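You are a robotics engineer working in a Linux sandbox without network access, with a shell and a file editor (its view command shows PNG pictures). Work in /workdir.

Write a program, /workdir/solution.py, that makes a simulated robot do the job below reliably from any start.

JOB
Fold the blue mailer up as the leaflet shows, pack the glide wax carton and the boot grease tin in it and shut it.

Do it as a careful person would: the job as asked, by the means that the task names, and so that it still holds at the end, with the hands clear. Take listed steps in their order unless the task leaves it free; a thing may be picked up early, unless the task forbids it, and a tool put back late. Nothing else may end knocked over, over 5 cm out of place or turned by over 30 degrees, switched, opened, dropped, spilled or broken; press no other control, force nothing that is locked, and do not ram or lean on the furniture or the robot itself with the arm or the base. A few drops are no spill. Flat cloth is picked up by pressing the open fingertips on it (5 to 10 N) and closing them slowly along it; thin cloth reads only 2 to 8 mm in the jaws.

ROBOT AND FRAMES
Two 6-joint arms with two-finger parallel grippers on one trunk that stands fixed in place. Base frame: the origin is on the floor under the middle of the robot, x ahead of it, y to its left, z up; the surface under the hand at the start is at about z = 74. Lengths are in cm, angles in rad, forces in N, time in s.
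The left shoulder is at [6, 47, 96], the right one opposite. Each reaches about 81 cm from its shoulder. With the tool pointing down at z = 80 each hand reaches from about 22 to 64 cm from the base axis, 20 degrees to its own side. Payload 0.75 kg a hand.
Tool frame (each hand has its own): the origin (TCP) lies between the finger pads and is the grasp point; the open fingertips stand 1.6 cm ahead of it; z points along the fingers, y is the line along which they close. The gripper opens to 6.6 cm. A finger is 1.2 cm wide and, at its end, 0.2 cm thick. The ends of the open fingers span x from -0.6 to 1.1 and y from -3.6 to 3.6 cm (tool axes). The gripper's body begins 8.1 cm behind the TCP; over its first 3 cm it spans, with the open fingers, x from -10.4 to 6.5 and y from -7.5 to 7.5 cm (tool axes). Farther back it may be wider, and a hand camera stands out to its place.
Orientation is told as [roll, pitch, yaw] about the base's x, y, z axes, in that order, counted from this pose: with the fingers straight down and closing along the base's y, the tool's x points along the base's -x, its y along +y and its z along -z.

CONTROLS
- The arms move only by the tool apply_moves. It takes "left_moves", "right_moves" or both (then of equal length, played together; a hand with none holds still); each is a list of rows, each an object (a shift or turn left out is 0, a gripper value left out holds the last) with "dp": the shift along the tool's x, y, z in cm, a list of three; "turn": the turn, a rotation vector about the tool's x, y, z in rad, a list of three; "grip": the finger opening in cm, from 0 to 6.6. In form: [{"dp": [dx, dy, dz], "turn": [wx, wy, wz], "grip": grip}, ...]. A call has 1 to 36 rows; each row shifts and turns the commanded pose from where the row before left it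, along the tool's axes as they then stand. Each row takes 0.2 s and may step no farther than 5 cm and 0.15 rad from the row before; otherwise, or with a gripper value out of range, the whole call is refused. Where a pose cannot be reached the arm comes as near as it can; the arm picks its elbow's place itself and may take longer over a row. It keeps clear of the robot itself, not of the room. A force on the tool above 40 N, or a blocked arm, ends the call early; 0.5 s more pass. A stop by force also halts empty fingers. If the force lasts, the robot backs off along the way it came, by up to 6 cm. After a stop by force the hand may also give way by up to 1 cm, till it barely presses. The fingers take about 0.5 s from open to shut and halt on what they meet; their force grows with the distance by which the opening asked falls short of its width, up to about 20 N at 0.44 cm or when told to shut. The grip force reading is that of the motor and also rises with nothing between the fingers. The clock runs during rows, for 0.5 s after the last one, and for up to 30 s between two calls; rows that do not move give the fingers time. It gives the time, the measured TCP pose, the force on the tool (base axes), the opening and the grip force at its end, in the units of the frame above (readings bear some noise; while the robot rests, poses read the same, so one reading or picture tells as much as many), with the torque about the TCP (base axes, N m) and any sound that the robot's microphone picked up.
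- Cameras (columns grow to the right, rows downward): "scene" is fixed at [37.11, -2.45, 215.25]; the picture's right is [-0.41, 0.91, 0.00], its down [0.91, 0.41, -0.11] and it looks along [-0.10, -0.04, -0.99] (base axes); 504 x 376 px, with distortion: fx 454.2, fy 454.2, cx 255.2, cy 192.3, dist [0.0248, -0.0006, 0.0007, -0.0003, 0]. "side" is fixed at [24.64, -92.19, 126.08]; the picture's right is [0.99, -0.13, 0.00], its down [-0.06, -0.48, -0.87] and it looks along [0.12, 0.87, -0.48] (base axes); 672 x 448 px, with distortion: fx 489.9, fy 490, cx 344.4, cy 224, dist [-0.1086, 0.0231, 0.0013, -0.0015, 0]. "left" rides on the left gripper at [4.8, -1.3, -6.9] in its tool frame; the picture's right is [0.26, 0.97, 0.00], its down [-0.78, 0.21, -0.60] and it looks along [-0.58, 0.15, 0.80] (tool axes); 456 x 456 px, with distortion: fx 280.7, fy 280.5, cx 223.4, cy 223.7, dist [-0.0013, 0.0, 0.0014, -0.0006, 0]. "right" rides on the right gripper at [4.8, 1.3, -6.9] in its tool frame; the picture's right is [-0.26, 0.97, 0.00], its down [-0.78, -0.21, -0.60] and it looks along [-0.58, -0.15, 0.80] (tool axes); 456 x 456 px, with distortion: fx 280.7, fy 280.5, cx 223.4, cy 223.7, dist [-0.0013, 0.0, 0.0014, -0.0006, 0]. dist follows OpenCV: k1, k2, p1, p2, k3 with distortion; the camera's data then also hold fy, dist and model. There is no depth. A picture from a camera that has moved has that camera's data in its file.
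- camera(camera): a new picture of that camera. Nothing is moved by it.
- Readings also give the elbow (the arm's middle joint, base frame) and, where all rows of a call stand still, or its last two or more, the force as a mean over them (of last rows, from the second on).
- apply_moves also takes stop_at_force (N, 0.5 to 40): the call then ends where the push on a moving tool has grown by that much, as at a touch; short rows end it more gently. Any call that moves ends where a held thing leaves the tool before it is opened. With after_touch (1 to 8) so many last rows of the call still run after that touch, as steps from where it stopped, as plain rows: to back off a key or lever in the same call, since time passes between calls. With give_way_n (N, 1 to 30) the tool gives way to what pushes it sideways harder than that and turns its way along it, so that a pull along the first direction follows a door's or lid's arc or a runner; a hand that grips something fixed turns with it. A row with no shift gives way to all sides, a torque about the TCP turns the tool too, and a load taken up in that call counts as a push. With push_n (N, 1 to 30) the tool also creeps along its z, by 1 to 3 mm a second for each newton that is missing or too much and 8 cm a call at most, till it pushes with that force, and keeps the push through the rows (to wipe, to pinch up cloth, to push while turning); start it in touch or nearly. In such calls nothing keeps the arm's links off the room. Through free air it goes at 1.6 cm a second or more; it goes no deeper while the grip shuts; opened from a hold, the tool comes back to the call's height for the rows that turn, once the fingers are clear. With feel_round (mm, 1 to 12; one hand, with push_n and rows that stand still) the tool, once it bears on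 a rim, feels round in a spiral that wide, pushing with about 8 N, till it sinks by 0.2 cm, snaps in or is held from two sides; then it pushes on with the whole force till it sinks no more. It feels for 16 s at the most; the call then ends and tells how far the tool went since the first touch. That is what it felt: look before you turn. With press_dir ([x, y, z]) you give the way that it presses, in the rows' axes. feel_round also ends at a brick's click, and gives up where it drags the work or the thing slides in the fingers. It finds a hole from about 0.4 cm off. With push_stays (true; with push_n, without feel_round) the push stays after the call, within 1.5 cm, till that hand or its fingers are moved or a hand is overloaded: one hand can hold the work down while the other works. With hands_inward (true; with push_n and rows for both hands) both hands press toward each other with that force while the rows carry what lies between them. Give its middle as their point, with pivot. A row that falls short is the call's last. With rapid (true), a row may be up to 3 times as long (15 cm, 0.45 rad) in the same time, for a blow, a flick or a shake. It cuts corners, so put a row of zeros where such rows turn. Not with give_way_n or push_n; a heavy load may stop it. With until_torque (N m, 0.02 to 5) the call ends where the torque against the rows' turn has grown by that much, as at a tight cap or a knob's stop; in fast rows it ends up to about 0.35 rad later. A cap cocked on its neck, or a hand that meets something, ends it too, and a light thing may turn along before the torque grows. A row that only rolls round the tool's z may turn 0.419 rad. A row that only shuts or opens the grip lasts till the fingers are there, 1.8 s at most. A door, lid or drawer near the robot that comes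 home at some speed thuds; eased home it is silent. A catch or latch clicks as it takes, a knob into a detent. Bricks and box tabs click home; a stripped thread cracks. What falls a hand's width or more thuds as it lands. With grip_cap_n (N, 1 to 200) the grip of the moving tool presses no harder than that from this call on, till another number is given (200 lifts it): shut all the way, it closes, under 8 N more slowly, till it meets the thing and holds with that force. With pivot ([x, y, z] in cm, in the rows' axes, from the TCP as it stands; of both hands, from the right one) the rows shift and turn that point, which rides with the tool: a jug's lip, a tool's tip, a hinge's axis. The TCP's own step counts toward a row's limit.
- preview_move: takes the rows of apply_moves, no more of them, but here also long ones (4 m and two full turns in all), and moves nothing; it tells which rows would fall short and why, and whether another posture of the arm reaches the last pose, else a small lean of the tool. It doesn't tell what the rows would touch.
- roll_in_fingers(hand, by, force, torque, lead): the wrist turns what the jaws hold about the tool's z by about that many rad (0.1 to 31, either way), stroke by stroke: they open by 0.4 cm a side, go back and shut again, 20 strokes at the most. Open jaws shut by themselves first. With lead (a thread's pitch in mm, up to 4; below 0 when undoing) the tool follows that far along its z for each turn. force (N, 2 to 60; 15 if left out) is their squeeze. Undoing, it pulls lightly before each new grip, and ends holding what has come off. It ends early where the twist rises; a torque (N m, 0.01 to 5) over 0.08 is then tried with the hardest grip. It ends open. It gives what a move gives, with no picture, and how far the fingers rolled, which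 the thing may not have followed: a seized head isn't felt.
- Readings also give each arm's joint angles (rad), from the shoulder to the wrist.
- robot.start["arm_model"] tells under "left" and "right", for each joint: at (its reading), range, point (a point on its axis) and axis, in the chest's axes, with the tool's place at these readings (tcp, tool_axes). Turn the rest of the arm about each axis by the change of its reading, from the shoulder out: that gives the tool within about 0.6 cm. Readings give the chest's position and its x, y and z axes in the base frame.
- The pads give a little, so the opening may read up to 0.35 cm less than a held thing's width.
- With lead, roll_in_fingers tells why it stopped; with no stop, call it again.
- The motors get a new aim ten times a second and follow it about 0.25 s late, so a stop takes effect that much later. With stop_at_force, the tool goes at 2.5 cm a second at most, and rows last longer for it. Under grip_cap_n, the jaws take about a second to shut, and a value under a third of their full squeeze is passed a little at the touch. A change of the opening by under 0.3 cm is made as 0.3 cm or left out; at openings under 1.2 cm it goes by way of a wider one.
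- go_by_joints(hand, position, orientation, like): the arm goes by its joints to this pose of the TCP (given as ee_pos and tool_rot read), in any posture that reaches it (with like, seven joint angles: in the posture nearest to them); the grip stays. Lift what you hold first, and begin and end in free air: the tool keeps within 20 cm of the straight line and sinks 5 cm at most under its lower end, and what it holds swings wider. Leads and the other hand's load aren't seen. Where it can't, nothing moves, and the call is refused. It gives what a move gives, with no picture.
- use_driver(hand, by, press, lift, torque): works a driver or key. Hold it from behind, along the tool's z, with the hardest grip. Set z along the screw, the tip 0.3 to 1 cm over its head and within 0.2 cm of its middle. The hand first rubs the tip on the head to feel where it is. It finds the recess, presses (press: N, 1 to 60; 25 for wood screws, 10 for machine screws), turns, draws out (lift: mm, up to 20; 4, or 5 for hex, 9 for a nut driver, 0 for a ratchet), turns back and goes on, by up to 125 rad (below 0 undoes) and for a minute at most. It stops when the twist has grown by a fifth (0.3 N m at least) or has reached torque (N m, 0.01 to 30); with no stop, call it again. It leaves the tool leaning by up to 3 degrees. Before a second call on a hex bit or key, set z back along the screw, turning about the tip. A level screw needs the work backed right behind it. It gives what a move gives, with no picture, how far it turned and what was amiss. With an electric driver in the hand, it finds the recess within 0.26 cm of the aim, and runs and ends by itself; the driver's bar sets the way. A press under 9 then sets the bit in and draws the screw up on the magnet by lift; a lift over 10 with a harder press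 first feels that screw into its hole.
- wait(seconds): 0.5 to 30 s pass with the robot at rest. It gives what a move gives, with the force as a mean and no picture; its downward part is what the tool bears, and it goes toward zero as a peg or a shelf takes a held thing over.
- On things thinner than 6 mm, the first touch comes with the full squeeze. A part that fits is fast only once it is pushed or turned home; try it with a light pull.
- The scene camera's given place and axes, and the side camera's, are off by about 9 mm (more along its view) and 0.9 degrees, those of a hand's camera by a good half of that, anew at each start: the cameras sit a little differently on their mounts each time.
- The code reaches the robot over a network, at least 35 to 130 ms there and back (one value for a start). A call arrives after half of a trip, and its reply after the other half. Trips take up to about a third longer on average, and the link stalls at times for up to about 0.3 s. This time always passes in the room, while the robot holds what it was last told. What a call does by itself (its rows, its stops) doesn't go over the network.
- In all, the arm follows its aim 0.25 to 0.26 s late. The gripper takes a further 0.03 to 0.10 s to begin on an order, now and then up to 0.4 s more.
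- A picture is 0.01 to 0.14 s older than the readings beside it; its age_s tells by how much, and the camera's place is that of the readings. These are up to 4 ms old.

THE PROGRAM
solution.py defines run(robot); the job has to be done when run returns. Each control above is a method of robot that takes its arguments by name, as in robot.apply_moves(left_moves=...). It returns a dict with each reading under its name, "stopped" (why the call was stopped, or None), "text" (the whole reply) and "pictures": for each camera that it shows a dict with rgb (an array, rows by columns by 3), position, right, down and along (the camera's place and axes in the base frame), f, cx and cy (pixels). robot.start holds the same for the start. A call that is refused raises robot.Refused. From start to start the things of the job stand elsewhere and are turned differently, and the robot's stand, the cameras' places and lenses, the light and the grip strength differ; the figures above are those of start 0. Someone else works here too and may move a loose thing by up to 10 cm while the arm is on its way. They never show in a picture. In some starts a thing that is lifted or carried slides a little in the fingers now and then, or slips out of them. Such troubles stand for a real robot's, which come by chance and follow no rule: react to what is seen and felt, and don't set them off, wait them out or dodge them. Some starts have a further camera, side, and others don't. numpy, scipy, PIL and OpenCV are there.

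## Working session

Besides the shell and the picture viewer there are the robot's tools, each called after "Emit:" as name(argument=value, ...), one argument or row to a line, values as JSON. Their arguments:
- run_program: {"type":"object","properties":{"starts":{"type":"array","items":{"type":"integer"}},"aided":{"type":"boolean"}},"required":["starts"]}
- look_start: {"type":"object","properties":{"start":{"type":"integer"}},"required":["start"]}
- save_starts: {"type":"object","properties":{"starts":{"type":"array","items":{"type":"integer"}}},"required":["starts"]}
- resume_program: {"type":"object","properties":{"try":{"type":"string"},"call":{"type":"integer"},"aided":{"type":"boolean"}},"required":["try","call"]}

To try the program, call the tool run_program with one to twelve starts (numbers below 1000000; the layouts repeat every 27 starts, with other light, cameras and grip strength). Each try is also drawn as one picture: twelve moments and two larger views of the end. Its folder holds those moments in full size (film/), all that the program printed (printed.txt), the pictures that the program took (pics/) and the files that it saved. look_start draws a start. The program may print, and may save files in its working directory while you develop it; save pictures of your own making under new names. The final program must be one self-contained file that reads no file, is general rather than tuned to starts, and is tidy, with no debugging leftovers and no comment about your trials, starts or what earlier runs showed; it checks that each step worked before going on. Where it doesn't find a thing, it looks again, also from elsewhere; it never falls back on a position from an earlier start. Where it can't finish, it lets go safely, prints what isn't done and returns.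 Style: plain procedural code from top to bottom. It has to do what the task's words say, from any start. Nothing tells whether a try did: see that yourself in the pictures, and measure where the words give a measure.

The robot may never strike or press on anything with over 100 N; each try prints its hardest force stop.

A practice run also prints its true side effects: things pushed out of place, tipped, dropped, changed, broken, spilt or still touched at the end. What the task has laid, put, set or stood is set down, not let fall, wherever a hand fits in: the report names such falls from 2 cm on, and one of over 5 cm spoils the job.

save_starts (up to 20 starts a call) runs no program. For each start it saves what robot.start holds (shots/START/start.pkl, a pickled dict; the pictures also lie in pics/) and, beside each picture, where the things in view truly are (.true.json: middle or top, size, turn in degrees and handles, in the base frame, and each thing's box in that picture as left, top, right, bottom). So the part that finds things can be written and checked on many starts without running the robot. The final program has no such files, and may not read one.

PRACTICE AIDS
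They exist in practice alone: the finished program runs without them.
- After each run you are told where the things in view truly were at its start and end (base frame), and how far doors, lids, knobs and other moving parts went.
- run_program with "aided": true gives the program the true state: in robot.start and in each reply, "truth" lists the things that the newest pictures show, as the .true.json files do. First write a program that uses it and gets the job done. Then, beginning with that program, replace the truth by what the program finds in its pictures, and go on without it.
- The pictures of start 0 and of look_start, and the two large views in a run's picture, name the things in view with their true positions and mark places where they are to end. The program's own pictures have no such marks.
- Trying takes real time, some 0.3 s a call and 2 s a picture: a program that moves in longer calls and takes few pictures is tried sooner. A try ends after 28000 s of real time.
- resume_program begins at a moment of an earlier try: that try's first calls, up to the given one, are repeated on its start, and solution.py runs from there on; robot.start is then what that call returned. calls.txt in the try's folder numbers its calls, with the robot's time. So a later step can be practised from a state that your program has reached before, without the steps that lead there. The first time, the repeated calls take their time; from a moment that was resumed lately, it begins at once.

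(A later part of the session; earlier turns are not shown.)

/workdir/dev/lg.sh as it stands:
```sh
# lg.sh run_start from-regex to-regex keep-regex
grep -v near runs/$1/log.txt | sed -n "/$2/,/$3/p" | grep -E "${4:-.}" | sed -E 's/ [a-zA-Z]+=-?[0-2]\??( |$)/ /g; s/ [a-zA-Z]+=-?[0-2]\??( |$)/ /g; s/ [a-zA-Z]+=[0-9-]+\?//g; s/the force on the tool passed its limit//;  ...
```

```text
truly, at the end (base frame, cm): blue mailer middle [34.2, 0.6, 74.1], turned -87.0 degrees; glide wax carton middle [34.0, 4.2, 75.2], turned 4.0 degrees; blue mailer inside top [34.6, 0.6, 74.3], turned -87.0 degrees; boot grease tin middle [34.8, -2.4, 75.2], turned -115.0 degrees; blue mailer left wall top middle [33.7, 9.6, 80.5], turned to 83.1 degrees (shut 90.0, open 0.0); blue mailer left outer wall middle [33.7, 10.0, 77.3], turned to 89.6 degrees (shut 90.0, open 0.0); blue mailer right wall top middle [34.7, -8.4, 80.5], turned to 82.7 degrees (shut 90.0, open 0.0); blue mailer left inner wall middle [33.7, 9.2, 77.4], turned to 96.2 degrees (shut 90.0, open 0.0); blue mailer left back ear middle [36.8, 9.8, 77.1], turned to 89.5 degrees (shut 90.0, open 0.0); blue mailer left front ear middle [30.5, 9.4, 77.2], turned to 89.5 degrees (shut 90.0, open 0.0); blue mailer left lid wing middle [33.8, 8.3, 78.0], turned to 103.2 degrees (shut 90.0, open 0.0); blue mailer right outer wall middle [34.7, -8.7, 77.3], turned to 89.6 degrees (shut 90.0, open 0.0); blue mailer right front ear middle [31.5, -8.6, 77.2], turned to 89.5 degrees (shut 90.0, open 0.0); blue mailer right inner wall middle [34.6, -8.0, 77.4], turned to 96.6 degrees (shut 90.0, open 0.0); blue mailer right back ear middle [37.7, -8.2, 77.1], turned to 89.5 degrees (shut 90.0, open 0.0); blue mailer right lid wing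 middle [34.7, -7.0, 78.0], turned to 103.2 degrees (shut 90.0, open 0.0)
truly, parts that move: blue mailer right inner wall turns from 90 (shut) to 0 (open) degrees: 0 at the start, -1.4 to 110.3 on the way, 96.6 at the end; blue mailer right wall top turns from 90 (shut) to 0 (open) degrees: 0 at the start, -0.9 to 91.7 on the way, 82.7 at the end; blue mailer right outer wall turns from 90 (shut) to 0 (open) degrees: -0 at the start, -0 to 90.4 on the way, 89.6 at the end; blue mailer right front ear turns from 90 (shut) to 0 (open) degrees: -0 at the start, -2.8 to 143.7 on the way, 89.5 at the end; blue mailer right back ear turns from 90 (shut) to 0 (open) degrees: 0 at the start, 0 to 151 on the way, 89.5 at the end; blue mailer right lid wing turns from 90 (shut) to 0 (open) degrees: 0 at the start, -0.3 to 172 on the way, 103.2 at the end; blue mailer front wall turns from 90 (shut) to 0 (open) degrees: 0 at the start, 0 to 136.8 on the way, 89.2 at the end; blue mailer back wall turns from 90 (shut) to 0 (open) degrees: -0 at the start, -0 to 91.2 on the way, 91.2 at the end

start 63: the program ran to its end; ended at 1315 s after 686 calls; force stops 0; side effects: none; picture: runs/059_start63/film.png
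truly, at the start (base frame, cm): blue mailer middle [23.1, -10.3, 74.1], turned -99.0 degrees; glide wax carton middle [34.5, 23.0, 74.9], turned -93.0 degrees; blue mailer inside top [23.5, -10.4, 74.3], turned -99.0 degrees; boot grease tin middle [34.9, -40.9, 74.9], turned -36.0 degrees; blue mailer left back ear middle [33.4, -0.3, 74.1], turned to 0.0 degrees (shut 90.0, open 0.0); blue mailer left lid wing middle [42.0, -2.6, 74.1], turned to 0.0 degrees (shut 90.0, open 0.0); blue mailer left outer wall middle [25.0, 2.0, 74.1], turned to -0.0 degrees (shut 90.0, open 0.0); blue mailer left wall top middle [25.6, 5.4, 74.1], turned to 0.0 degrees (shut 90.0, open 0.0); blue mailer back wall middle [31.8, -11.7, 74.1], turned to -0.0 degrees (shut 90.0, open 0.0); blue mailer left inner wall middle [26.1, 8.8, 74.1], turned to 0.0 degrees (shut 90.0, open 0.0); blue mailer lid middle [40.3, -13.0, 74.1], turned to -0.0 degrees (shut 90.0, open 0.0); blue mailer left front ear middle [16.3, 2.3, 74.1], turned to -0.0 degrees (shut 90.0, open 0.0); blue mailer tuck flap middle [48.5, -14.3, 74.1], turned to -0.0 degrees (shut 90.0, open 0.0); blue mailer front wall middle [14.4, -9.0, 74.1], turned to 0.0 degrees (shut 90.0, open 0.0); blue mailer right back ear middle [29.9, -23.0, 74.1], turned to 0.0 degrees (shut 90.0, open 0.0); blue mailer right lid wing middle [38.8, -23.4, 74.1], turned to 0.0 degrees (shut 90.0, open 0.0)
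truly, at the end (base frame, cm): blue mailer middle [34.7, 1.3, 74.1], turned -86.0 degrees; glide wax carton middle [34.9, 5.4, 75.2], turned -171.0 degrees; blue mailer inside top [35.1, 1.3, 74.3], turned -86.0 degrees; boot grease tin middle [35.5, -1.6, 75.2], turned 38.0 degrees; blue mailer left wall top middle [34.0, 10.3, 80.5], turned to 82.3 degrees (shut 90.0, open 0.0); blue mailer left outer wall middle [34.0, 10.6, 77.3], turned to 89.6 degrees (shut 90.0, open 0.0); blue mailer left back ear middle [37.1, 10.5, 77.1], turned to 89.5 degrees (shut 90.0, open 0.0); blue mailer left inner wall middle [34.1, 9.9, 77.4], turned to 97.0 degrees (shut 90.0, open 0.0); blue mailer left front ear middle [30.9, 10.0, 77.2], turned to 89.5 degrees (shut 90.0, open 0.0); blue mailer right wall top middle [35.4, -7.7, 80.5], turned to 81.3 degrees (shut 90.0, open 0.0); blue mailer left lid wing middle [34.2, 9.0, 78.0], turned to 103.2 degrees (shut 90.0, open 0.0); blue mailer right outer wall middle [35.5, -8.0, 77.3], turned to 89.6 degrees (shut 90.0, open 0.0); blue mailer right inner wall middle [35.4, -7.3, 77.5], turned to 98.0 degrees (shut 90.0, open 0.0); blue mailer right back ear middle [38.5, -7.4, 77.1], turned to 89.5 degrees (shut 90.0, open 0.0); blue mailer right lid wing middle [35.4, -6.3, 78.0], turned to 103.2 degrees (shut 90.0, open 0.0); blue mailer lid middle [34.8, 1.3, 80.2], turned to 91.3 degrees (shut 90.0, open 0.0)
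truly, parts that move: blue mailer left back ear turns from 90 (shut) to 0 (open) degrees: 0 at the start, 0 to 153.7 on the way, 89.5 at the end; blue mailer left lid wing turns from 90 (shut) to 0 (open) degrees: 0 at the start, 0 to 172 on the way, 103.2 at the end; blue mailer left outer wall turns from 90 (shut) to 0 (open) degrees: -0 at the start, -0.7 to 90.4 on the way, 89.6 at the end; blue mailer left wall top turns from 90 (shut) to 0 (open) degrees: 0 at the start, 0 to 99.3 on the way, 82.3 at the end; blue mailer back wall turns from 90 (shut) to 0 (open) degrees: -0 at the start, -0 to 91.3 on the way, 91.1 at the end; blue mailer left inner wall turns from 90 (shut) to 0 (open) degrees: 0 at the start, -0.2 to 109.4 on the way, 97 at the end; blue mailer lid turns from 90 (shut) to 0 (open) degrees: -0 at the start, -1.2 to 91.3 on the way, 91.3 at the end; blue mailer left front ear turns from 90 (shut) to 0 (open) degrees: -0 at the start, -3.4 to 144.8 on the way, 89.5 at the end

start 79: the program ran to its end; ended at 1352 s after 708 calls; force stops 0; side effects: none; picture: runs/059_start79/film.png
truly, at the start (base frame, cm): blue mailer middle [22.3, -3.2, 74.1], turned -86.0 degrees; glide wax carton middle [33.2, 25.3, 74.9], turned 154.0 degrees; blue mailer inside top [22.7, -3.2, 74.3], turned -86.0 degrees; boot grease tin middle [31.9, -40.8, 74.9], turned 40.0 degrees; blue mailer left back ear middle [30.1, 8.9, 74.1], turned to 0.0 degrees (shut 90.0, open 0.0); blue mailer left lid wing middle [39.0, 8.5, 74.1], turned to 0.0 degrees (shut 90.0, open 0.0); blue mailer back wall middle [31.1, -2.6, 74.1], turned to -0.0 degrees (shut 90.0, open 0.0); blue mailer lid middle [39.7, -2.0, 74.1], turned to -0.0 degrees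 (shut 90.0, open 0.0); blue mailer left outer wall middle [21.4, 9.3, 74.1], turned to -0.0 degrees (shut 90.0, open 0.0); blue mailer right back ear middle [31.7, -14.1, 74.1], turned to 0.0 degrees (shut 90.0, open 0.0); blue mailer left wall top middle [21.2, 12.7, 74.1], turned to 0.0 degrees (shut 90.0, open 0.0); blue mailer right lid wing middle [40.4, -12.5, 74.1], turned to 0.0 degrees (shut 90.0, open 0.0); blue mailer left inner wall middle [20.9, 16.2, 74.1], turned to 0.0 degrees (shut 90.0, open 0.0); blue mailer right inner wall middle [23.6, -22.6, 74.1], turned to 0.0 degrees (shut 90.0, open 0.0); blue mailer right wall top middle [23.4, -19.2, 74.1], turned to 0.0 degrees (shut 90.0, open 0.0); blue mailer right outer wall middle [23.1, -15.7, 74.1], turned to -0.0 degrees (shut 90.0, open 0.0)
truly, at the end (base frame, cm): blue mailer middle [32.8, 0.7, 74.1], turned -86.0 degrees; glide wax carton middle [33.7, 4.6, 75.2], turned 4.0 degrees; blue mailer inside top [33.2, 0.7, 74.3], turned -86.0 degrees; boot grease tin middle [33.6, -2.0, 75.2], turned 102.0 degrees; blue mailer left wall top middle [32.1, 9.7, 80.5], turned to 82.9 degrees (shut 90.0, open 0.0); blue mailer left outer wall middle [32.1, 10.0, 77.3], turned to 89.6 degrees (shut 90.0, open 0.0); blue mailer left back ear middle [35.2, 9.9, 77.1], turned to 89.5 degrees (shut 90.0, open 0.0); blue mailer left inner wall middle [32.1, 9.3, 77.4], turned to 96.4 degrees (shut 90.0, open 0.0); blue mailer right wall top middle [33.4, -8.3, 80.5], turned to 82.8 degrees (shut 90.0, open 0.0); blue mailer left lid wing middle [32.3, 8.4, 78.0], turned to 103.2 degrees (shut 90.0, open 0.0); blue mailer right outer wall middle [33.4, -8.6, 77.3], turned to 89.6 degrees (shut 90.0,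 open 0.0); blue mailer right inner wall middle [33.4, -7.9, 77.4], turned to 96.5 degrees (shut 90.0, open 0.0); blue mailer right back ear middle [36.5, -8.1, 77.1], turned to 89.5 degrees (shut 90.0, open 0.0); blue mailer right lid wing middle [33.4, -6.9, 78.0], turned to 103.2 degrees (shut 90.0, open 0.0); blue mailer lid middle [32.8, 0.7, 80.2], turned to 91.2 degrees (shut 90.0, open 0.0); blue mailer back wall middle [38.3, 1.1, 77.3], turned to 91.2 degrees (shut 90.0, open 0.0)
truly, parts that move: blue mailer left back ear turns from 90 (shut) to 0 (open) degrees: 0 at the start, 0 to 156.3 on the way, 89.5 at the end; blue mailer left lid wing turns from 90 (shut) to 0 (open) degrees: 0 at the start, -0.4 to 172 on the way, 103.2 at the end; blue mailer back wall turns from 90 (shut) to 0 (open) degrees: -0 at the start, -0 to 91.2 on the way, 91.2 at the end; blue mailer lid turns from 90 (shut) to 0 (open) degrees: -0 at the start, -0.4 to 91.2 on the way, 91.2 at the end; blue mailer left outer wall turns from 90 (shut) to 0 (open) degrees: -0 at the start, -0.2 to 90.4 on the way, 89.6 at the end; blue mailer right back ear turns from 90 (shut) to 0 (open) degrees: 0 at the start, 0 to 151 on the way, 89.5 at the end; blue mailer left wall top turns from 90 (shut) to 0 (open) degrees: 0 at the start, -0.1 to 99.1 on the way, 82.9 at the end; blue mailer right lid wing turns from 90 (shut) to 0 (open) degrees: 0 at the start, 0 to 172 on the way, 103.2 at the end

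start 69: the program ran to its end; ended at 1279 s after 672 calls; force stops 0; side effects: none; picture: runs/059_start69/film.png
truly, at the start (base frame, cm): blue mailer middle [23.9, -11.8, 74.1], turned -87.0 degrees; glide wax carton middle [37.9, 14.7, 74.9], turned 82.0 degrees; blue mailer inside top [24.3, -11.8, 74.3], turned -87.0 degrees; boot grease tin middle [36.0, -32.2, 74.9], turned 59.0 degrees; blue mailer left back ear middle [32.0, 0.1, 74.1], turned to 0.0 degrees (shut 90.0, open 0.0); blue mailer left lid wing middle [40.9, -0.5, 74.1], turned to 0.0 degrees (shut 90.0, open 0.0); blue mailer left wall top middle [23.1, 4.1, 74.1], turned to 0.0 degrees (shut 90.0, open 0.0); blue mailer left outer wall middle [23.3, 0.6, 74.1], turned to -0.0 degrees (shut 90.0, open 0.0); blue mailer left inner wall middle [23.0, 7.5, 74.1], turned to 0.0 degrees (shut 90.0, open 0.0); blue mailer back wall middle [32.7, -11.4, 74.1], turned to -0.0 degrees (shut 90.0, open 0.0); blue mailer lid middle [41.3, -11.0, 74.1], turned to -0.0 degrees (shut 90.0, open 0.0); blue mailer tuck flap middle [49.6, -10.6, 74.1], turned to -0.0 degrees (shut 90.0, open 0.0); blue mailer left front ear middle [14.7, -0.8, 74.1], turned to -0.0 degrees (shut 90.0, open 0.0); blue mailer right inner wall middle [24.8, -31.2, 74.1], turned to 0.0 degrees (shut 90.0, open 0.0); blue mailer right wall top middle [24.7, -27.8, 74.1], turned to 0.0 degrees (shut 90.0, open 0.0); blue mailer right back ear middle [33.1, -22.9, 74.1], turned to 0.0 degrees (shut 90.0, open 0.0)
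truly, at the end (base frame, cm): blue mailer middle [33.7, 1.0, 74.1], turned -83.0 degrees; glide wax carton middle [33.7, 4.8, 75.2], turned 8.0 degrees; blue mailer inside top [34.1, 1.0, 74.3], turned -83.0 degrees; boot grease tin middle [34.7, -1.7, 75.2], turned 115.0 degrees; blue mailer left wall top middle [32.7, 9.9, 80.5], turned to 82.2 degrees (shut 90.0, open 0.0); blue mailer left outer wall middle [32.6, 10.3, 77.3], turned to 89.6 degrees (shut 90.0, open 0.0); blue mailer left back ear middle [35.7, 10.3, 77.1], turned to 89.5 degrees (shut 90.0, open 0.0); blue mailer left inner wall middle [32.7, 9.6, 77.4], turned to 97.1 degrees (shut 90.0, open 0.0); blue mailer left lid wing middle [32.9, 8.6, 78.0], turned to 103.2 degrees (shut 90.0, open 0.0); blue mailer right wall top middle [34.8, -8.0, 80.5], turned to 84.0 degrees (shut 90.0, open 0.0); blue mailer right outer wall middle [34.9, -8.3, 77.3], turned to 89.6 degrees (shut 90.0, open 0.0); blue mailer right inner wall middle [34.8, -7.6, 77.4], turned to 95.3 degrees (shut 90.0, open 0.0); blue mailer right lid wing middle [34.8, -6.6, 78.0], turned to 103.2 degrees (shut 90.0, open 0.0); blue mailer right back ear middle [37.9, -7.6, 77.1], turned to 89.5 degrees (shut 90.0, open 0.0); blue mailer lid middle [33.8, 1.0, 80.2], turned to 91.2 degrees (shut 90.0, open 0.0); blue mailer back wall middle [39.3, 1.7, 77.3], turned to 91.2 degrees (shut 90.0, open 0.0)
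truly, parts that move: blue mailer left back ear turns from 90 (shut) to 0 (open) degrees: 0 at the start, 0 to 156.2 on the way, 89.5 at the end; blue mailer left lid wing turns from 90 (shut) to 0 (open) degrees: 0 at the start, -0.4 to 172 on the way, 103.2 at the end; blue mailer left wall top turns from 90 (shut) to 0 (open) degrees: 0 at the start, -0.1 to 99.3 on the way, 82.2 at the end; blue mailer left outer wall turns from 90 (shut) to 0 (open) degrees: -0 at the start, -0 to 90.4 on the way, 89.6 at the end; blue mailer left inner wall turns from 90 (shut) to 0 (open) degrees: 0 at the start, 0 to 109.5 on the way, 97.1 at the end; blue mailer back wall turns from 90 (shut) to 0 (open) degrees: -0 at the start, -0 to 91.2 on the way, 91.2 at the end; blue mailer lid turns from 90 (shut) to 0 (open) degrees: -0 at the start, -1.6 to 91.2 on the way, 91.2 at the end; blue mailer tuck flap turns from 90 (shut) to 0 (open) degrees: -0 at the start, -1.5 to 115.2 on the way, 88.4 at the end

start 77: the program ran to its end; ended at 1046 s after 546 calls; force stops 0; side effects: none; picture: runs/059_start77/film.png
truly, at the start (base frame, cm): blue mailer middle [28.0, -7.3, 74.1], turned -96.0 degrees; glide wax carton middle [36.5, 24.9, 74.9], turned 140.0 degrees; blue mailer inside top [28.4, -7.3, 74.3], turned -96.0 degrees; boot grease tin middle [31.6, -35.9, 74.9], turned -38.0 degrees; blue mailer left back ear middle [37.7, 3.3, 74.1], turned to 0.0 degrees (shut 90.0, open 0.0); blue mailer left outer wall middle [29.2, 5.2, 74.1], turned to -0.0 degrees (shut 90.0, open 0.0); blue mailer left wall top middle [29.5, 8.6, 74.1], turned to 0.0 degrees (shut 90.0, open 0.0); blue mailer left inner wall middle [29.9, 12.1, 74.1],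 turned to 0.0 degrees (shut 90.0, open 0.0); blue mailer right lid wing middle [44.4, -19.4, 74.1], turned to 0.0 degrees (shut 90.0, open 0.0); blue mailer left lid wing middle [46.4, 1.5, 74.1], turned to 0.0 degrees (shut 90.0, open 0.0); blue mailer right back ear middle [35.5, -19.5, 74.1], turned to 0.0 degrees (shut 90.0, open 0.0); blue mailer back wall middle [36.8, -8.1, 74.1], turned to -0.0 degrees (shut 90.0, open 0.0); blue mailer left front ear middle [20.5, 5.0, 74.1], turned to -0.0 degrees (shut 90.0, open 0.0); blue mailer lid middle [45.4, -9.0, 74.1], turned to -0.0 degrees (shut 90.0, open 0.0); blue mailer right inner wall middle [26.1, -26.6, 74.1], turned to 0.0 degrees (shut 90.0, open 0.0); blue mailer right wall top middle [26.5, -23.2, 74.1], turned to 0.0 degrees (shut 90.0, open 0.0)
truly, at the end (base frame, cm): blue mailer middle [33.1, -7.8, 77.7], turned -92.0 degrees; glide wax carton middle [44.6, 30.2, 74.9], turned 16.0 degrees; blue mailer inside top [33.5, -7.8, 77.6], turned -92.0 degrees; boot grease tin middle [44.0, -36.6, 74.9], turned -34.0 degrees; blue mailer right wall top middle [35.9, -21.3, 81.8], turned to 30.3 degrees (shut 90.0, open 0.0); blue mailer right inner wall middle [37.2, -18.6, 83.2], turned to 69.8 degrees (shut 90.0, open 0.0); blue mailer right front ear middle [31.9, -17.3, 82.8], turned to 77.6 degrees (shut 90.0, open 0.0); blue mailer right outer wall middle [34.3, -19.2, 79.6], turned to 51.4 degrees (shut 90.0, open 0.0); blue mailer right back ear middle [39.8, -17.6, 77.0], turned to 78.8 degrees (shut 90.0, open 0.0); blue mailer left inner wall middle [34.0, 11.6, 77.9], turned to 1.1 degrees (shut 90.0, open 0.0); blue mailer front wall middle [30.1, -7.7, 84.0], turned to 78.2 degrees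 (shut 90.0, open 0.0); blue mailer right lid wing middle [48.9, -18.9, 75.7], turned to -0.1 degrees (shut 90.0, open 0.0); blue mailer left wall top middle [33.8, 8.2, 77.8], turned to 1.1 degrees (shut 90.0, open 0.0); blue mailer left outer wall middle [33.6, 4.7, 77.8], turned to 0.6 degrees (shut 90.0, open 0.0); blue mailer back wall middle [40.7, -8.1, 74.6], turned to 46.6 degrees (shut 90.0, open 0.0); blue mailer left front ear middle [32.7, 1.3, 82.8], turned to 86.6 degrees (shut 90.0, open 0.0)
truly, parts that move: blue mailer left back ear turns from 90 (shut) to 0 (open) degrees: 0 at the start, 0 to 154 on the way, 86.2 at the end; blue mailer left outer wall turns from 90 (shut) to 0 (open) degrees: -0 at the start, -0.2 to 6.1 on the way, 0.6 at the end; blue mailer left wall top turns from 90 (shut) to 0 (open) degrees: 0 at the start, 0 to 1.1 on the way, 1.1 at the end; blue mailer left inner wall turns from 90 (shut) to 0 (open) degrees: 0 at the start, 0 to 1.1 on the way, 1.1 at the end; blue mailer right lid wing turns from 90 (shut) to 0 (open) degrees: 0 at the start, -0.1 to 0 on the way, -0.1 at the end; blue mailer left lid wing turns from 90 (shut) to 0 (open) degrees: 0 at the start, 0 to 1.4 on the way, 1.2 at the end; blue mailer right back ear turns from 90 (shut) to 0 (open) degrees: 0 at the start, 0 to 153.1 on the way, 78.8 at the end; blue mailer back wall turns from 90 (shut) to 0 (open) degrees: -0 at the start, -0 to 90.5 on the way, 46.6 at the end
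TROUBLE the right inner wall's tabs do not click home

start 56: the program ran to its end; ended at 217 s after 121 calls; force stops 0; side effects: none; picture: runs/059_start56/film.png
truly, at the start (base frame, cm): blue mailer middle [34.1, 10.9, 74.1], turned -52.0 degrees; glide wax carton middle [34.7, 43.2, 74.9], turned 89.0 degrees; blue mailer inside top [34.4, 11.2, 74.3], turned -52.0 degrees; boot grease tin middle [52.0, -23.3, 74.9], turned -71.0 degrees; blue mailer right front ear middle [34.5, -3.5, 74.1], turned to -0.0 degrees (shut 90.0, open 0.0); blue mailer left lid wing middle [41.3, 30.0, 74.1], turned to 0.0 degrees (shut 90.0, open 0.0); blue mailer right outer wall middle [41.9, 1.1, 74.1], turned to -0.0 degrees (shut 90.0, open 0.0); blue mailer right wall top middle [44.0, -1.6, 74.1], turned to 0.0 degrees (shut 90.0, open 0.0); blue mailer right inner wall middle [46.2, -4.3, 74.1], turned to 0.0 degrees (shut 90.0, open 0.0); blue mailer left back ear middle [33.8, 25.3, 74.1], turned to 0.0 degrees (shut 90.0, open 0.0); blue mailer front wall middle [27.2, 5.5, 74.1], turned to 0.0 degrees (shut 90.0, open 0.0); blue mailer lid middle [47.8, 21.8, 74.1], turned to -0.0 degrees (shut 90.0, open 0.0); blue mailer tuck flap middle [54.3, 26.9, 74.1], turned to -0.0 degrees (shut 90.0, open 0.0); blue mailer right back ear middle [48.0, 7.3, 74.1], turned to 0.0 degrees (shut 90.0, open 0.0); blue mailer left inner wall middle [22.0, 26.2, 74.1], turned to 0.0 degrees (shut 90.0, open 0.0); blue mailer left wall top middle [24.2, 23.5, 74.1], turned to 0.0 degrees (shut 90.0, open 0.0)
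truly, at the end (base frame, cm): blue mailer middle [34.1, 10.9, 74.1], turned -52.0 degrees; glide wax carton middle [45.0, 44.0, 74.9], turned 34.0 degrees; blue mailer inside top [34.4, 11.2, 74.3], turned -52.0 degrees; boot grease tin middle [59.6, -19.8, 74.9], turned -66.0 degrees; blue mailer left back ear middle [33.8, 25.3, 74.1], turned to 0.0 degrees (shut 90.0, open 0.0); blue mailer left lid wing middle [41.3, 30.0, 74.1], turned to 0.0 degrees (shut 90.0, open 0.0); blue mailer left wall top middle [24.2, 23.5, 74.1], turned to 0.0 degrees (shut 90.0, open 0.0); blue mailer left inner wall middle [22.0, 26.2, 74.1], turned to 0.0 degrees (shut 90.0, open 0.0); blue mailer left outer wall middle [26.3, 20.7, 74.1], turned to -0.0 degrees (shut 90.0, open 0.0); blue mailer back wall middle [41.0, 16.4, 74.1], turned to -0.0 degrees (shut 90.0, open 0.0); blue mailer lid middle [47.8, 21.8, 74.1], turned to -0.0 degrees (shut 90.0, open 0.0); blue mailer tuck flap middle [54.3, 26.9, 74.1], turned to -0.0 degrees (shut 90.0, open 0.0); blue mailer left front ear middle [20.2, 14.6, 74.1], turned to -0.0 degrees (shut 90.0, open 0.0); blue mailer front wall middle [27.2, 5.5, 74.1], turned to 0.0 degrees (shut 90.0, open 0.0); blue mailer right lid wing middle [54.3, 13.6, 74.1], turned to 0.0 degrees (shut 90.0, open 0.0); blue mailer right back ear middle [48.0, 7.3, 74.1], turned to 0.0 degrees (shut 90.0, open 0.0)
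truly, parts that move: blue mailer right front ear turns from 90 (shut) to 0 (open) degrees: -0 at the start, -0 to -0 on the way, -0 at the end; blue mailer left lid wing turns from 90 (shut) to 0 (open) degrees: 0 at the start, 0 to 0 on the way, 0 at the end; blue mailer right outer wall turns from 90 (shut) to 0 (open) degrees: -0 at the start, -0 to -0 on the way, -0 at the end; blue mailer right wall top turns from 90 (shut) to 0 (open) degrees: 0 at the start, 0 to 0 on the way, 0 at the end; blue mailer right inner wall turns from 90 (shut) to 0 (open) degrees: 0 at the start, 0 to 0 on the way, 0 at the end; blue mailer left back ear turns from 90 (shut) to 0 (open) degrees: 0 at the start, 0 to 0 on the way, 0 at the end; blue mailer front wall turns from 90 (shut) to 0 (open) degrees: 0 at the start, 0 to 0 on the way, 0 at the end; blue mailer lid turns from 90 (shut) to 0 (open) degrees: -0 at the start, -0 to -0 on the way, -0 at the end
TROUBLE the right hand cannot reach [ 62.  -22.8  84.6]

start 68: the program ran to its end; ended at 1284 s after 635 calls; force stops 0; side effects: none; picture: runs/059_start68/film.png
truly, at the start (base frame, cm): blue mailer middle [34.6, 7.0, 74.1], turned -116.0 degrees; glide wax carton middle [40.1, 37.9, 74.9], turned -143.0 degrees; blue mailer inside top [34.9, 6.8, 74.3], turned -116.0 degrees; boot grease tin middle [48.3, -30.7, 74.9], turned -52.0 degrees; blue mailer left front ear middle [31.7, 21.1, 74.1], turned to -0.0 degrees (shut 90.0, open 0.0); blue mailer left wall top middle [41.5, 21.4, 74.1], turned to 0.0 degrees (shut 90.0, open 0.0); blue mailer left outer wall middle [40.0, 18.3, 74.1], turned to -0.0 degrees (shut 90.0, open 0.0); blue mailer left inner wall middle [43.0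, 24.5, 74.1], turned to 0.0 degrees (shut 90.0, open 0.0); blue mailer front wall middle [26.7, 10.8, 74.1], turned to 0.0 degrees (shut 90.0, open 0.0); blue mailer left back ear middle [47.4, 13.6, 74.1], turned to 0.0 degrees (shut 90.0, open 0.0); blue mailer back wall middle [42.5, 3.2, 74.1], turned to -0.0 degrees (shut 90.0, open 0.0); blue mailer right wall top middle [27.7, -7.4, 74.1], turned to 0.0 degrees (shut 90.0, open 0.0); blue mailer right inner wall middle [26.2, -10.5, 74.1], turned to 0.0 degrees (shut 90.0, open 0.0); blue mailer right outer wall middle [29.2, -4.3, 74.1], turned to -0.0 degrees (shut 90.0, open 0.0); blue mailer right back ear middle [37.4, -7.1, 74.1], turned to 0.0 degrees (shut 90.0, open 0.0); blue mailer right front ear middle [21.8, 0.4, 74.1], turned to -0.0 degrees (shut 90.0, open 0.0)
truly, at the end (base frame, cm): blue mailer middle [34.0, 0.3, 74.1], turned -85.0 degrees; glide wax carton middle [33.9, 3.8, 75.2], turned -172.0 degrees; blue mailer inside top [34.4, 0.4, 74.3], turned -85.0 degrees; boot grease tin middle [34.5, -2.4, 75.2], turned -7.0 degrees; blue mailer left wall top middle [33.2, 9.3, 80.5], turned to 82.2 degrees (shut 90.0, open 0.0); blue mailer left outer wall middle [33.1, 9.6, 77.3], turned to 89.6 degrees (shut 90.0, open 0.0); blue mailer right wall top middle [34.8, -8.7, 80.5], turned to 82.4 degrees (shut 90.0, open 0.0); blue mailer left back ear middle [36.2, 9.6, 77.1], turned to 89.5 degrees (shut 90.0, open 0.0); blue mailer left inner wall middle [33.2, 8.9, 77.4], turned to 97.1 degrees (shut 90.0, open 0.0); blue mailer left front ear middle [30.0, 9.0, 77.2], turned to 89.5 degrees (shut 90.0, open 0.0); blue mailer left lid wing middle [33.4, 8.0, 78.0], turned to 103.2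 degrees (shut 90.0, open 0.0); blue mailer right outer wall middle [34.8, -9.0, 77.3], turned to 89.6 degrees (shut 90.0, open 0.0); blue mailer right front ear middle [31.6, -8.9, 77.2], turned to 89.5 degrees (shut 90.0, open 0.0); blue mailer right inner wall middle [34.8, -8.3, 77.4], turned to 96.9 degrees (shut 90.0, open 0.0); blue mailer right back ear middle [37.9, -8.4, 77.1], turned to 89.5 degrees (shut 90.0, open 0.0); blue mailer right lid wing middle [34.8, -7.3, 78.0], turned to 103.2 degrees (shut 90.0, open 0.0)
truly, parts that move: blue mailer left front ear turns from 90 (shut) to 0 (open) degrees: -0 at the start, -3.5 to 139.1 on the way, 89.5 at the end; blue mailer left wall top turns from 90 (shut) to 0 (open) degrees: 0 at the start, -0.1 to 99.3 on the way, 82.2 at the end; blue mailer left outer wall turns from 90 (shut) to 0 (open) degrees: -0 at the start, -0 to 90.4 on the way, 89.6 at the end; blue mailer left inner wall turns from 90 (shut) to 0 (open) degrees: 0 at the start, 0 to 109.1 on the way, 97.1 at the end; blue mailer front wall turns from 90 (shut) to 0 (open) degrees: 0 at the start, 0 to 137.3 on the way, 89.2 at the end; blue mailer left back ear turns from 90 (shut) to 0 (open) degrees: 0 at the start, 0 to 154.6 on the way, 89.5 at the end; blue mailer back wall turns from 90 (shut) to 0 (open) degrees: -0 at the start, -0 to 91.2 on the way, 91.2 at the end; blue mailer right wall top turns from 90 (shut) to 0 (open) degrees: 0 at the start, 0 to 94.9 on the way, 82.4 at the end
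```

```bash
cd /workdir; python3 dev/batch.py 059 | cut -c1-200; for s in 80 56; do echo $s; W=130 dev/lg.sh 059_start$s '== clear_table' 'TROUBLE'; done; echo 71; W=130 dev/lg.sh 059_start71 '== pack_things' 'SAVED pack_things'
```

```text
80
54 == clear_table
58 find l [56.2,16.5] 10 [53.9,16.7,74.9]
62 find l [56.2,16.5] 10 [53.9,16.7,74.9]
62 TROUBLE the left hand cannot reach [57.9 14.6 84.6]
56
54 == clear_table
58 find l [33.2,42.2] 15 [34.7,43.2,74.9]
62 find l [33,42.2] 13 [34.7,43.2,74.9]
65 see l [33.2,45.8] 6 [34.7,43.2,74.9]
70 picked [20.5,24.78,0.54] e [-0.1,0,-0.1] F [2,1,6] 4.13 M[34.1,10.9],38  
74 down [28.91,19.17,0.47] e [0.2,-0.1,0] F [1,-1,3] 4.13 M[34.1,10.9],38  
82 find l [43.2,44] 15 [45,44,74.9]
87 find r [51.5,-24] 12 [52,-23.3,74.9]
91 find r [51.5,-24] 12 [52,-23.3,74.9]
95 see r [51.6,-23.7] 14 [52,-23.3,74.9]
104 picked [-7.61,-37.9,0.57] e [-0.1,0,-0] F [5,3,-4] 0.0 M[34.1,10.9],38  
111 find r [59,-20.2] 13 [59.6,-19.8,74.9]
111 TROUBLE the right hand cannot reach [ 62.  -22.8  84.6]
71
495 == pack_things
499 find l [43.5,39.2] 15 [43.9,39,74.9]
502 see l [43.4,39.4] 11 [43.9,39,74.9]
509 picked [12.97,37.54,0.58] e [0.2,-0.3,-0] F [-2,0,3] 4.12 M[33.1,-0.2],4 lbe=90 lfe=90 liw=97 low=90 lwt=82 rbe=90 rfe=90 riw=
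521 inbox l [0,0] 48 [33.7,4.8,76.1]
526 obs l M32.8,-6.7,-4 ag=483/37 d=0.1,0.1,0.2 !lwt=81/89 | F=90 B=90 lfe=90 lbe=90 low=90 lwt=81 liw=98 rfe=90 rbe=90 row=90 rwt
530 find r [43.8,-39] 16 [44.8,-38.7,74.9]
533 see r [44.2,-39.3] 13 [44.8,-38.7,74.9]
543 picked [13.4,-31.6,0.55] e [-0.1,0.1,-0] F [6,2,-1] 5.07 M[33.1,-6.6],-3 lbe=90 lfe=90 liw=90 low=90 lwt=89 rbe=90 rfe=90 riw=
551 down [0.8,-2.71,0.82] e [0.2,0.2,0.3] F [-2,-5,5] 5.07 M[33.1,-6.6],-3 B=89 F=89 lbe=90 lfe=90 liw=90 low=90 rbe=90 rfe=90 riw
557 inbox r [0,0] 22 [33.9,-9.2,75.2]
562 obs r M32.8,-7,-4 ag=568/21 d=0,-0.2,-0.1 !lwt=81/89 | F=90 B=90 lfe=90 lbe=90 low=90 lwt=81 liw=98 rfe=90 rbe=90 row=90 rwt=8
562 SAVED pack_things t 1024Traceback (most recent call last):
  File "/workdir/dev/batch.py", line 20, in <module>
    last=[l for l in L if ' obs ' in l][-1]
         ~~~~~~~~~~~~~~~~~~~~~~~~~~~~~~^^^^
IndexError: list index out of range
```

```bash
cd /workdir && W=175 dev/lg.sh 059_start77 'SAVED lbe' 'TROUBLE' | head -42
```

```text
401 SAVED lbe t 737
407 wall t33 [2.68,9.31,3.82] e [-0.1,0,0.5] F [4,-6,0] 0.2 M[34,-1],-8 B=74 F=88 lbe=88 lfe=93 rbe=88 rfe=29 
417 obs l M33.8,-0.4,-8 ag=608/58 d=-0.2,0.2,-0.2 !rfe=94/30 | F=88 B=36 lfe=92 lbe=88 rfe=94 rbe=88
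424 wall t34 [2.38,8.94,3.52] e [0.1,-0.5,0.7] F [0,0,9] 0.2 M[34,-1.1],-8 B=85 F=88 lbe=90 lfe=93 rbe=88 rfe=29 
434 obs l M33.9,-0.4,-8 ag=640/52 d=-0.2,0.3,-0.0 !rfe=94/31 | F=88 B=44 lfe=93 lbe=90 rfe=94 rbe=87
441 wall t28 [2.26,9.09,3.22] e [0.2,-0.3,0.6] F [4,-9,-0] 0.2 M[34,-1.1],-8 B=88 F=88 lbe=88 lfe=93 rbe=88 rfe=29 
445 SAVED fold_ears t 826
445 == lock_sides
449 obs r M34.2,-1,-3 ag=645/28 d=-0,0,-0.2  | F=82 B=87 lfe=92 lbe=88 rfe=94 rbe=87
450 rolled [2.2,9.86,3.22] e [-0.1,0,0] F [4,-9,0] 0.2 M[34.4,-1.4],-3,t6 B=88 F=81 lbe=83 lfe=93 low=6 rbe=88 
453 under [-3.05,-19.8,0.88] e [0.4,0.1,0.1] F [-4,-2,7] 5.51 M[34.4,-1.3],-3,t6 B=87 F=81 lbe=83 lfe=93 low=6 rfe=51 
456 pinched [-3.06,-17.99,6.06] e [0.4,0.2,0.2] F [3,2,3] 0.2 M[34.7,-1.4],-3,t2 B=88 F=71 lbe=86 lfe=93 rfe=58 riw=4 row=25 rwt=4 
457 up [-3.15,-9.86,10.37] e [0.3,-0.2,-0.3] F [-6,-10,0] 0.2 M[34.7,-1.2],-4,t1 B=88 lbe=86 lfe=93 rbe=89 rfe=86 row=83 rwt=4 
467 obs r M34.8,-0.7,-2 ag=640/59 d=-0.1,0.2,-0.1 !rbe=85/89 | F=70 B=87 lfe=92 lbe=88 rfe=92 rbe=85 row=43
473 upright [-1.69,-10.56,9.73] e [0.2,-0.1,-0.3] F [-5,-7,3] 6.56 M[34.9,-1.4],-3 B=88 lbe=85 lfe=93 rbe=89 rfe=87 riw=4 row=83 rwt=5 
474 face [-1.92,-5.39,6.11] e [0.3,0.2,0.2] F [-5,-9,5] 6.6 M[34.6,-1.2],-5 B=88 lbe=87 lfe=93 rbe=90 rfe=98 riw=49 row=90 rwt=55 
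475 swung [-3.25,-4.83,5.7] e [-1.1,0.8,-0.1] F [-6,-11,5] 6.6 M[33.9,0.2],-13 B=89 F=71 lbe=96 lfe=93 rbe=90 rfe=89 riw=81 row=88 rwt=46 
476 nudged [-4.05,-4.23,5.51] e [-2.5,1.3,-0.3] F [-12,-10,5] 5.2 M[34.5,0.9],-14,t1 B=90 F=71 lbe=98 lfe=94 rbe=90 rfe=89 riw=100 row=89 rwt=37 
477 nudged [-4.02,-3.99,5.45] e [-2.3,1.8,0.2] F [-8,-0,12] 5.03 M[34.7,1.1],-14 B=90 F=71 lbe=98 lfe=93 rbe=90 rfe=89 riw=103 row=89 rwt=35 
479 face [-2.5,-5.43,5.22] e [-0.3,0.4,0.1] F [-5,-3,5] 6.56 M[34.9,-0.5],-7 B=90 lbe=90 lfe=93 rbe=90 rfe=89 riw=88 row=88 rwt=39 
480 close [-1.59,-8.9,2.25] e [-0.3,0.8,0.9] F [-11,-13,21] 3.74 M[34.9,-0.7],-6 B=90 F=72 lbe=89 lfe=93 rbe=90 rfe=89 riw=107 row=89 rwt=35 
484 low [-1.3,-9.27,1] e [-0.3,1.4,0.6] F [7,14,1] 3.54 M[34.9,-0.9],-5 B=90 F=75 lbe=87 lfe=92 rbe=90 rfe=89 riw=112 row=89 rwt=40 
485 in [-1.4,-10.49,0.53] e [-0.4,1.1,0.1] F [8,15,0] 2.99 M[34.4,-2.1],-2 B=90 F=76 lbe=82 lfe=89 rbe=90 rfe=89 riw=115 row=90 rwt=43 
487 waited [-1.26,-10.29,0.36] e [-0.3,0.2,-0] F [2,3,-0] 0.85 M[34.6,-1.9],-2 B=89 F=80 lbe=83 lfe=88 rbe=90 rfe=90 riw=121 row=90 rwt=58 
490 cap11 [-1.47,-8.97,1.08] e [-0.2,-0.1,-0.1] F [-4,-6,1] 0.88 M[34.8,-1.2],-5,t2 B=89 F=81 lbe=87 lfe=88 rbe=90 rfe=90 riw=120 row=90 rwt=60 
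491 press16 [-1.71,-9.14,0.2] e [0.3,1,0.6] F [7,9,12] 0.88 M[34.6,-1.3],-5 B=89 F=81 lbe=86 lfe=88 rbe=90 rfe=90 riw=119 row=90 rwt=60 
496 cap8 [-1.31,-8.97,1.56] e [-0.4,-0.1,-0.5] F [-2,-3,-9] 0.92 M[34.8,-1.2],-4,t3 B=90 F=81 lbe=87 lfe=88 low=3 rbe=90 rfe=90 riw=120 row=90 rwt=60 
497 press16 [-1.72,-9.13,0.33] e [0.3,1,0.3] F [9,12,5] 0.95 M[34.6,-1.3],-5 B=90 F=81 lbe=86 lfe=88 rbe=90 rfe=90 riw=119 row=90 rwt=61 
502 cap15 [-1.17,-8.91,1.7] e [-0.2,-0.1,-0.5] F [1,1,-8] 0.88 M[34.9,-1.2],-4,t3 B=90 F=82 lbe=87 lfe=88 low=3 rbe=90 rfe=90 riw=120 row=90 rwt=60 
503 press16 [-1.66,-9.22,0.77] e [0.3,0.9,0.6] F [6,7,14] 0.88 M[34.5,-1.4],-5 B=90 F=82 lbe=85 lfe=88 rbe=90 rfe=90 riw=119 row=90 rwt=61 
504 press23 [-1.74,-9.19,0.2] e [0.6,1.4,1.6] F [2,3,24] 0.92 M[34.5,-1.4],-5 B=90 F=82 lbe=85 lfe=88 rbe=90 rfe=90 riw=118 row=90 rwt=61 
509 cap20 [-1.18,-8.89,1.92] e [-0.1,0,-0.4] F [0,1,-8] 0.85 M[34.9,-1.1],-4,t2 B=90 F=82 lbe=87 lfe=88 rbe=90 rfe=90 riw=120 row=90 rwt=59 
510 press16 [-1.47,-9.14,1.16] e [0.5,1,0.8] F [7,8,15] 0.85 M[34.6,-1.3],-4 B=90 F=82 lbe=85 lfe=87 rbe=90 rfe=90 riw=119 row=90 rwt=60 
511 press23 [-1.47,-9.14,0.83] e [0.8,1.4,1.9] F [3,3,24] 0.88 M[34.6,-1.3],-4 B=90 F=82 lbe=85 lfe=87 rbe=90 rfe=90 riw=118 row=90 rwt=61 
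512 press30 [-1.45,-9.13,0.29] e [1.2,1.9,2.3] F [6,5,26] 0.88 M[34.6,-1.3],-4 B=90 F=82 lbe=85 lfe=87 rbe=90 rfe=90 riw=118 row=90 rwt=62 
517 cap12 [-1.39,-8.87,1.92] e [-0.3,-0,-0.4] F [-1,-3,-8] 0.88 M[34.9,-1.1],-4,t3 B=90 F=82 lbe=87 lfe=87 low=3 rbe=90 rfe=90 riw=120 row=90 rwt=60 
518 press16 [-1.72,-9.15,1.05] e [0.3,1,0.7] F [7,9,7] 0.88 M[34.5,-1.4],-4 B=90 F=82 lbe=85 lfe=87 rbe=90 rfe=90 riw=119 row=90 rwt=61 
519 press23 [-1.83,-9.15,0.2] e [0.5,1.4,1.3] F [5,6,20] 0.92 M[34.5,-1.4],-4 B=90 F=82 lbe=85 lfe=87 rbe=90 rfe=90 riw=118 row=90 rwt=61 
524 cap16 [-1.2,-8.88,2.17] e [-0.2,0,-0.4] F [4,5,-8] 0.88 M[35,-1.2],-4,t3 B=90 F=82 lbe=87 lfe=87 low=3 rbe=90 rfe=90 riw=120 row=90 rwt=60 
525 press16 [-1.66,-9.27,1.22] e [0.3,0.9,0.6] F [7,9,11] 0.85 M[34.6,-1.5],-4 B=90 F=82 lbe=85 lfe=87 rbe=90 rfe=90 riw=119 row=90 rwt=61 
526 press23 [-1.67,-9.35,0.37] e [0.6,1.2,1.3] F [4,5,20] 0.92 M[34.6,-1.5],-4 B=90 F=82 lbe=85 lfe=87 rbe=90 rfe=90 riw=118 row=90 rwt=61 
532 cap20 [-1.1,-8.9,2.31] e [-0.3,-0.1,-0.5] F [3,4,-8] 0.85 M[35,-1.2],-4,t3 B=90 F=82 lbe=86 lfe=87 low=3 rbe=90 rfe=90 riw=120 row=90 rwt=59 
```

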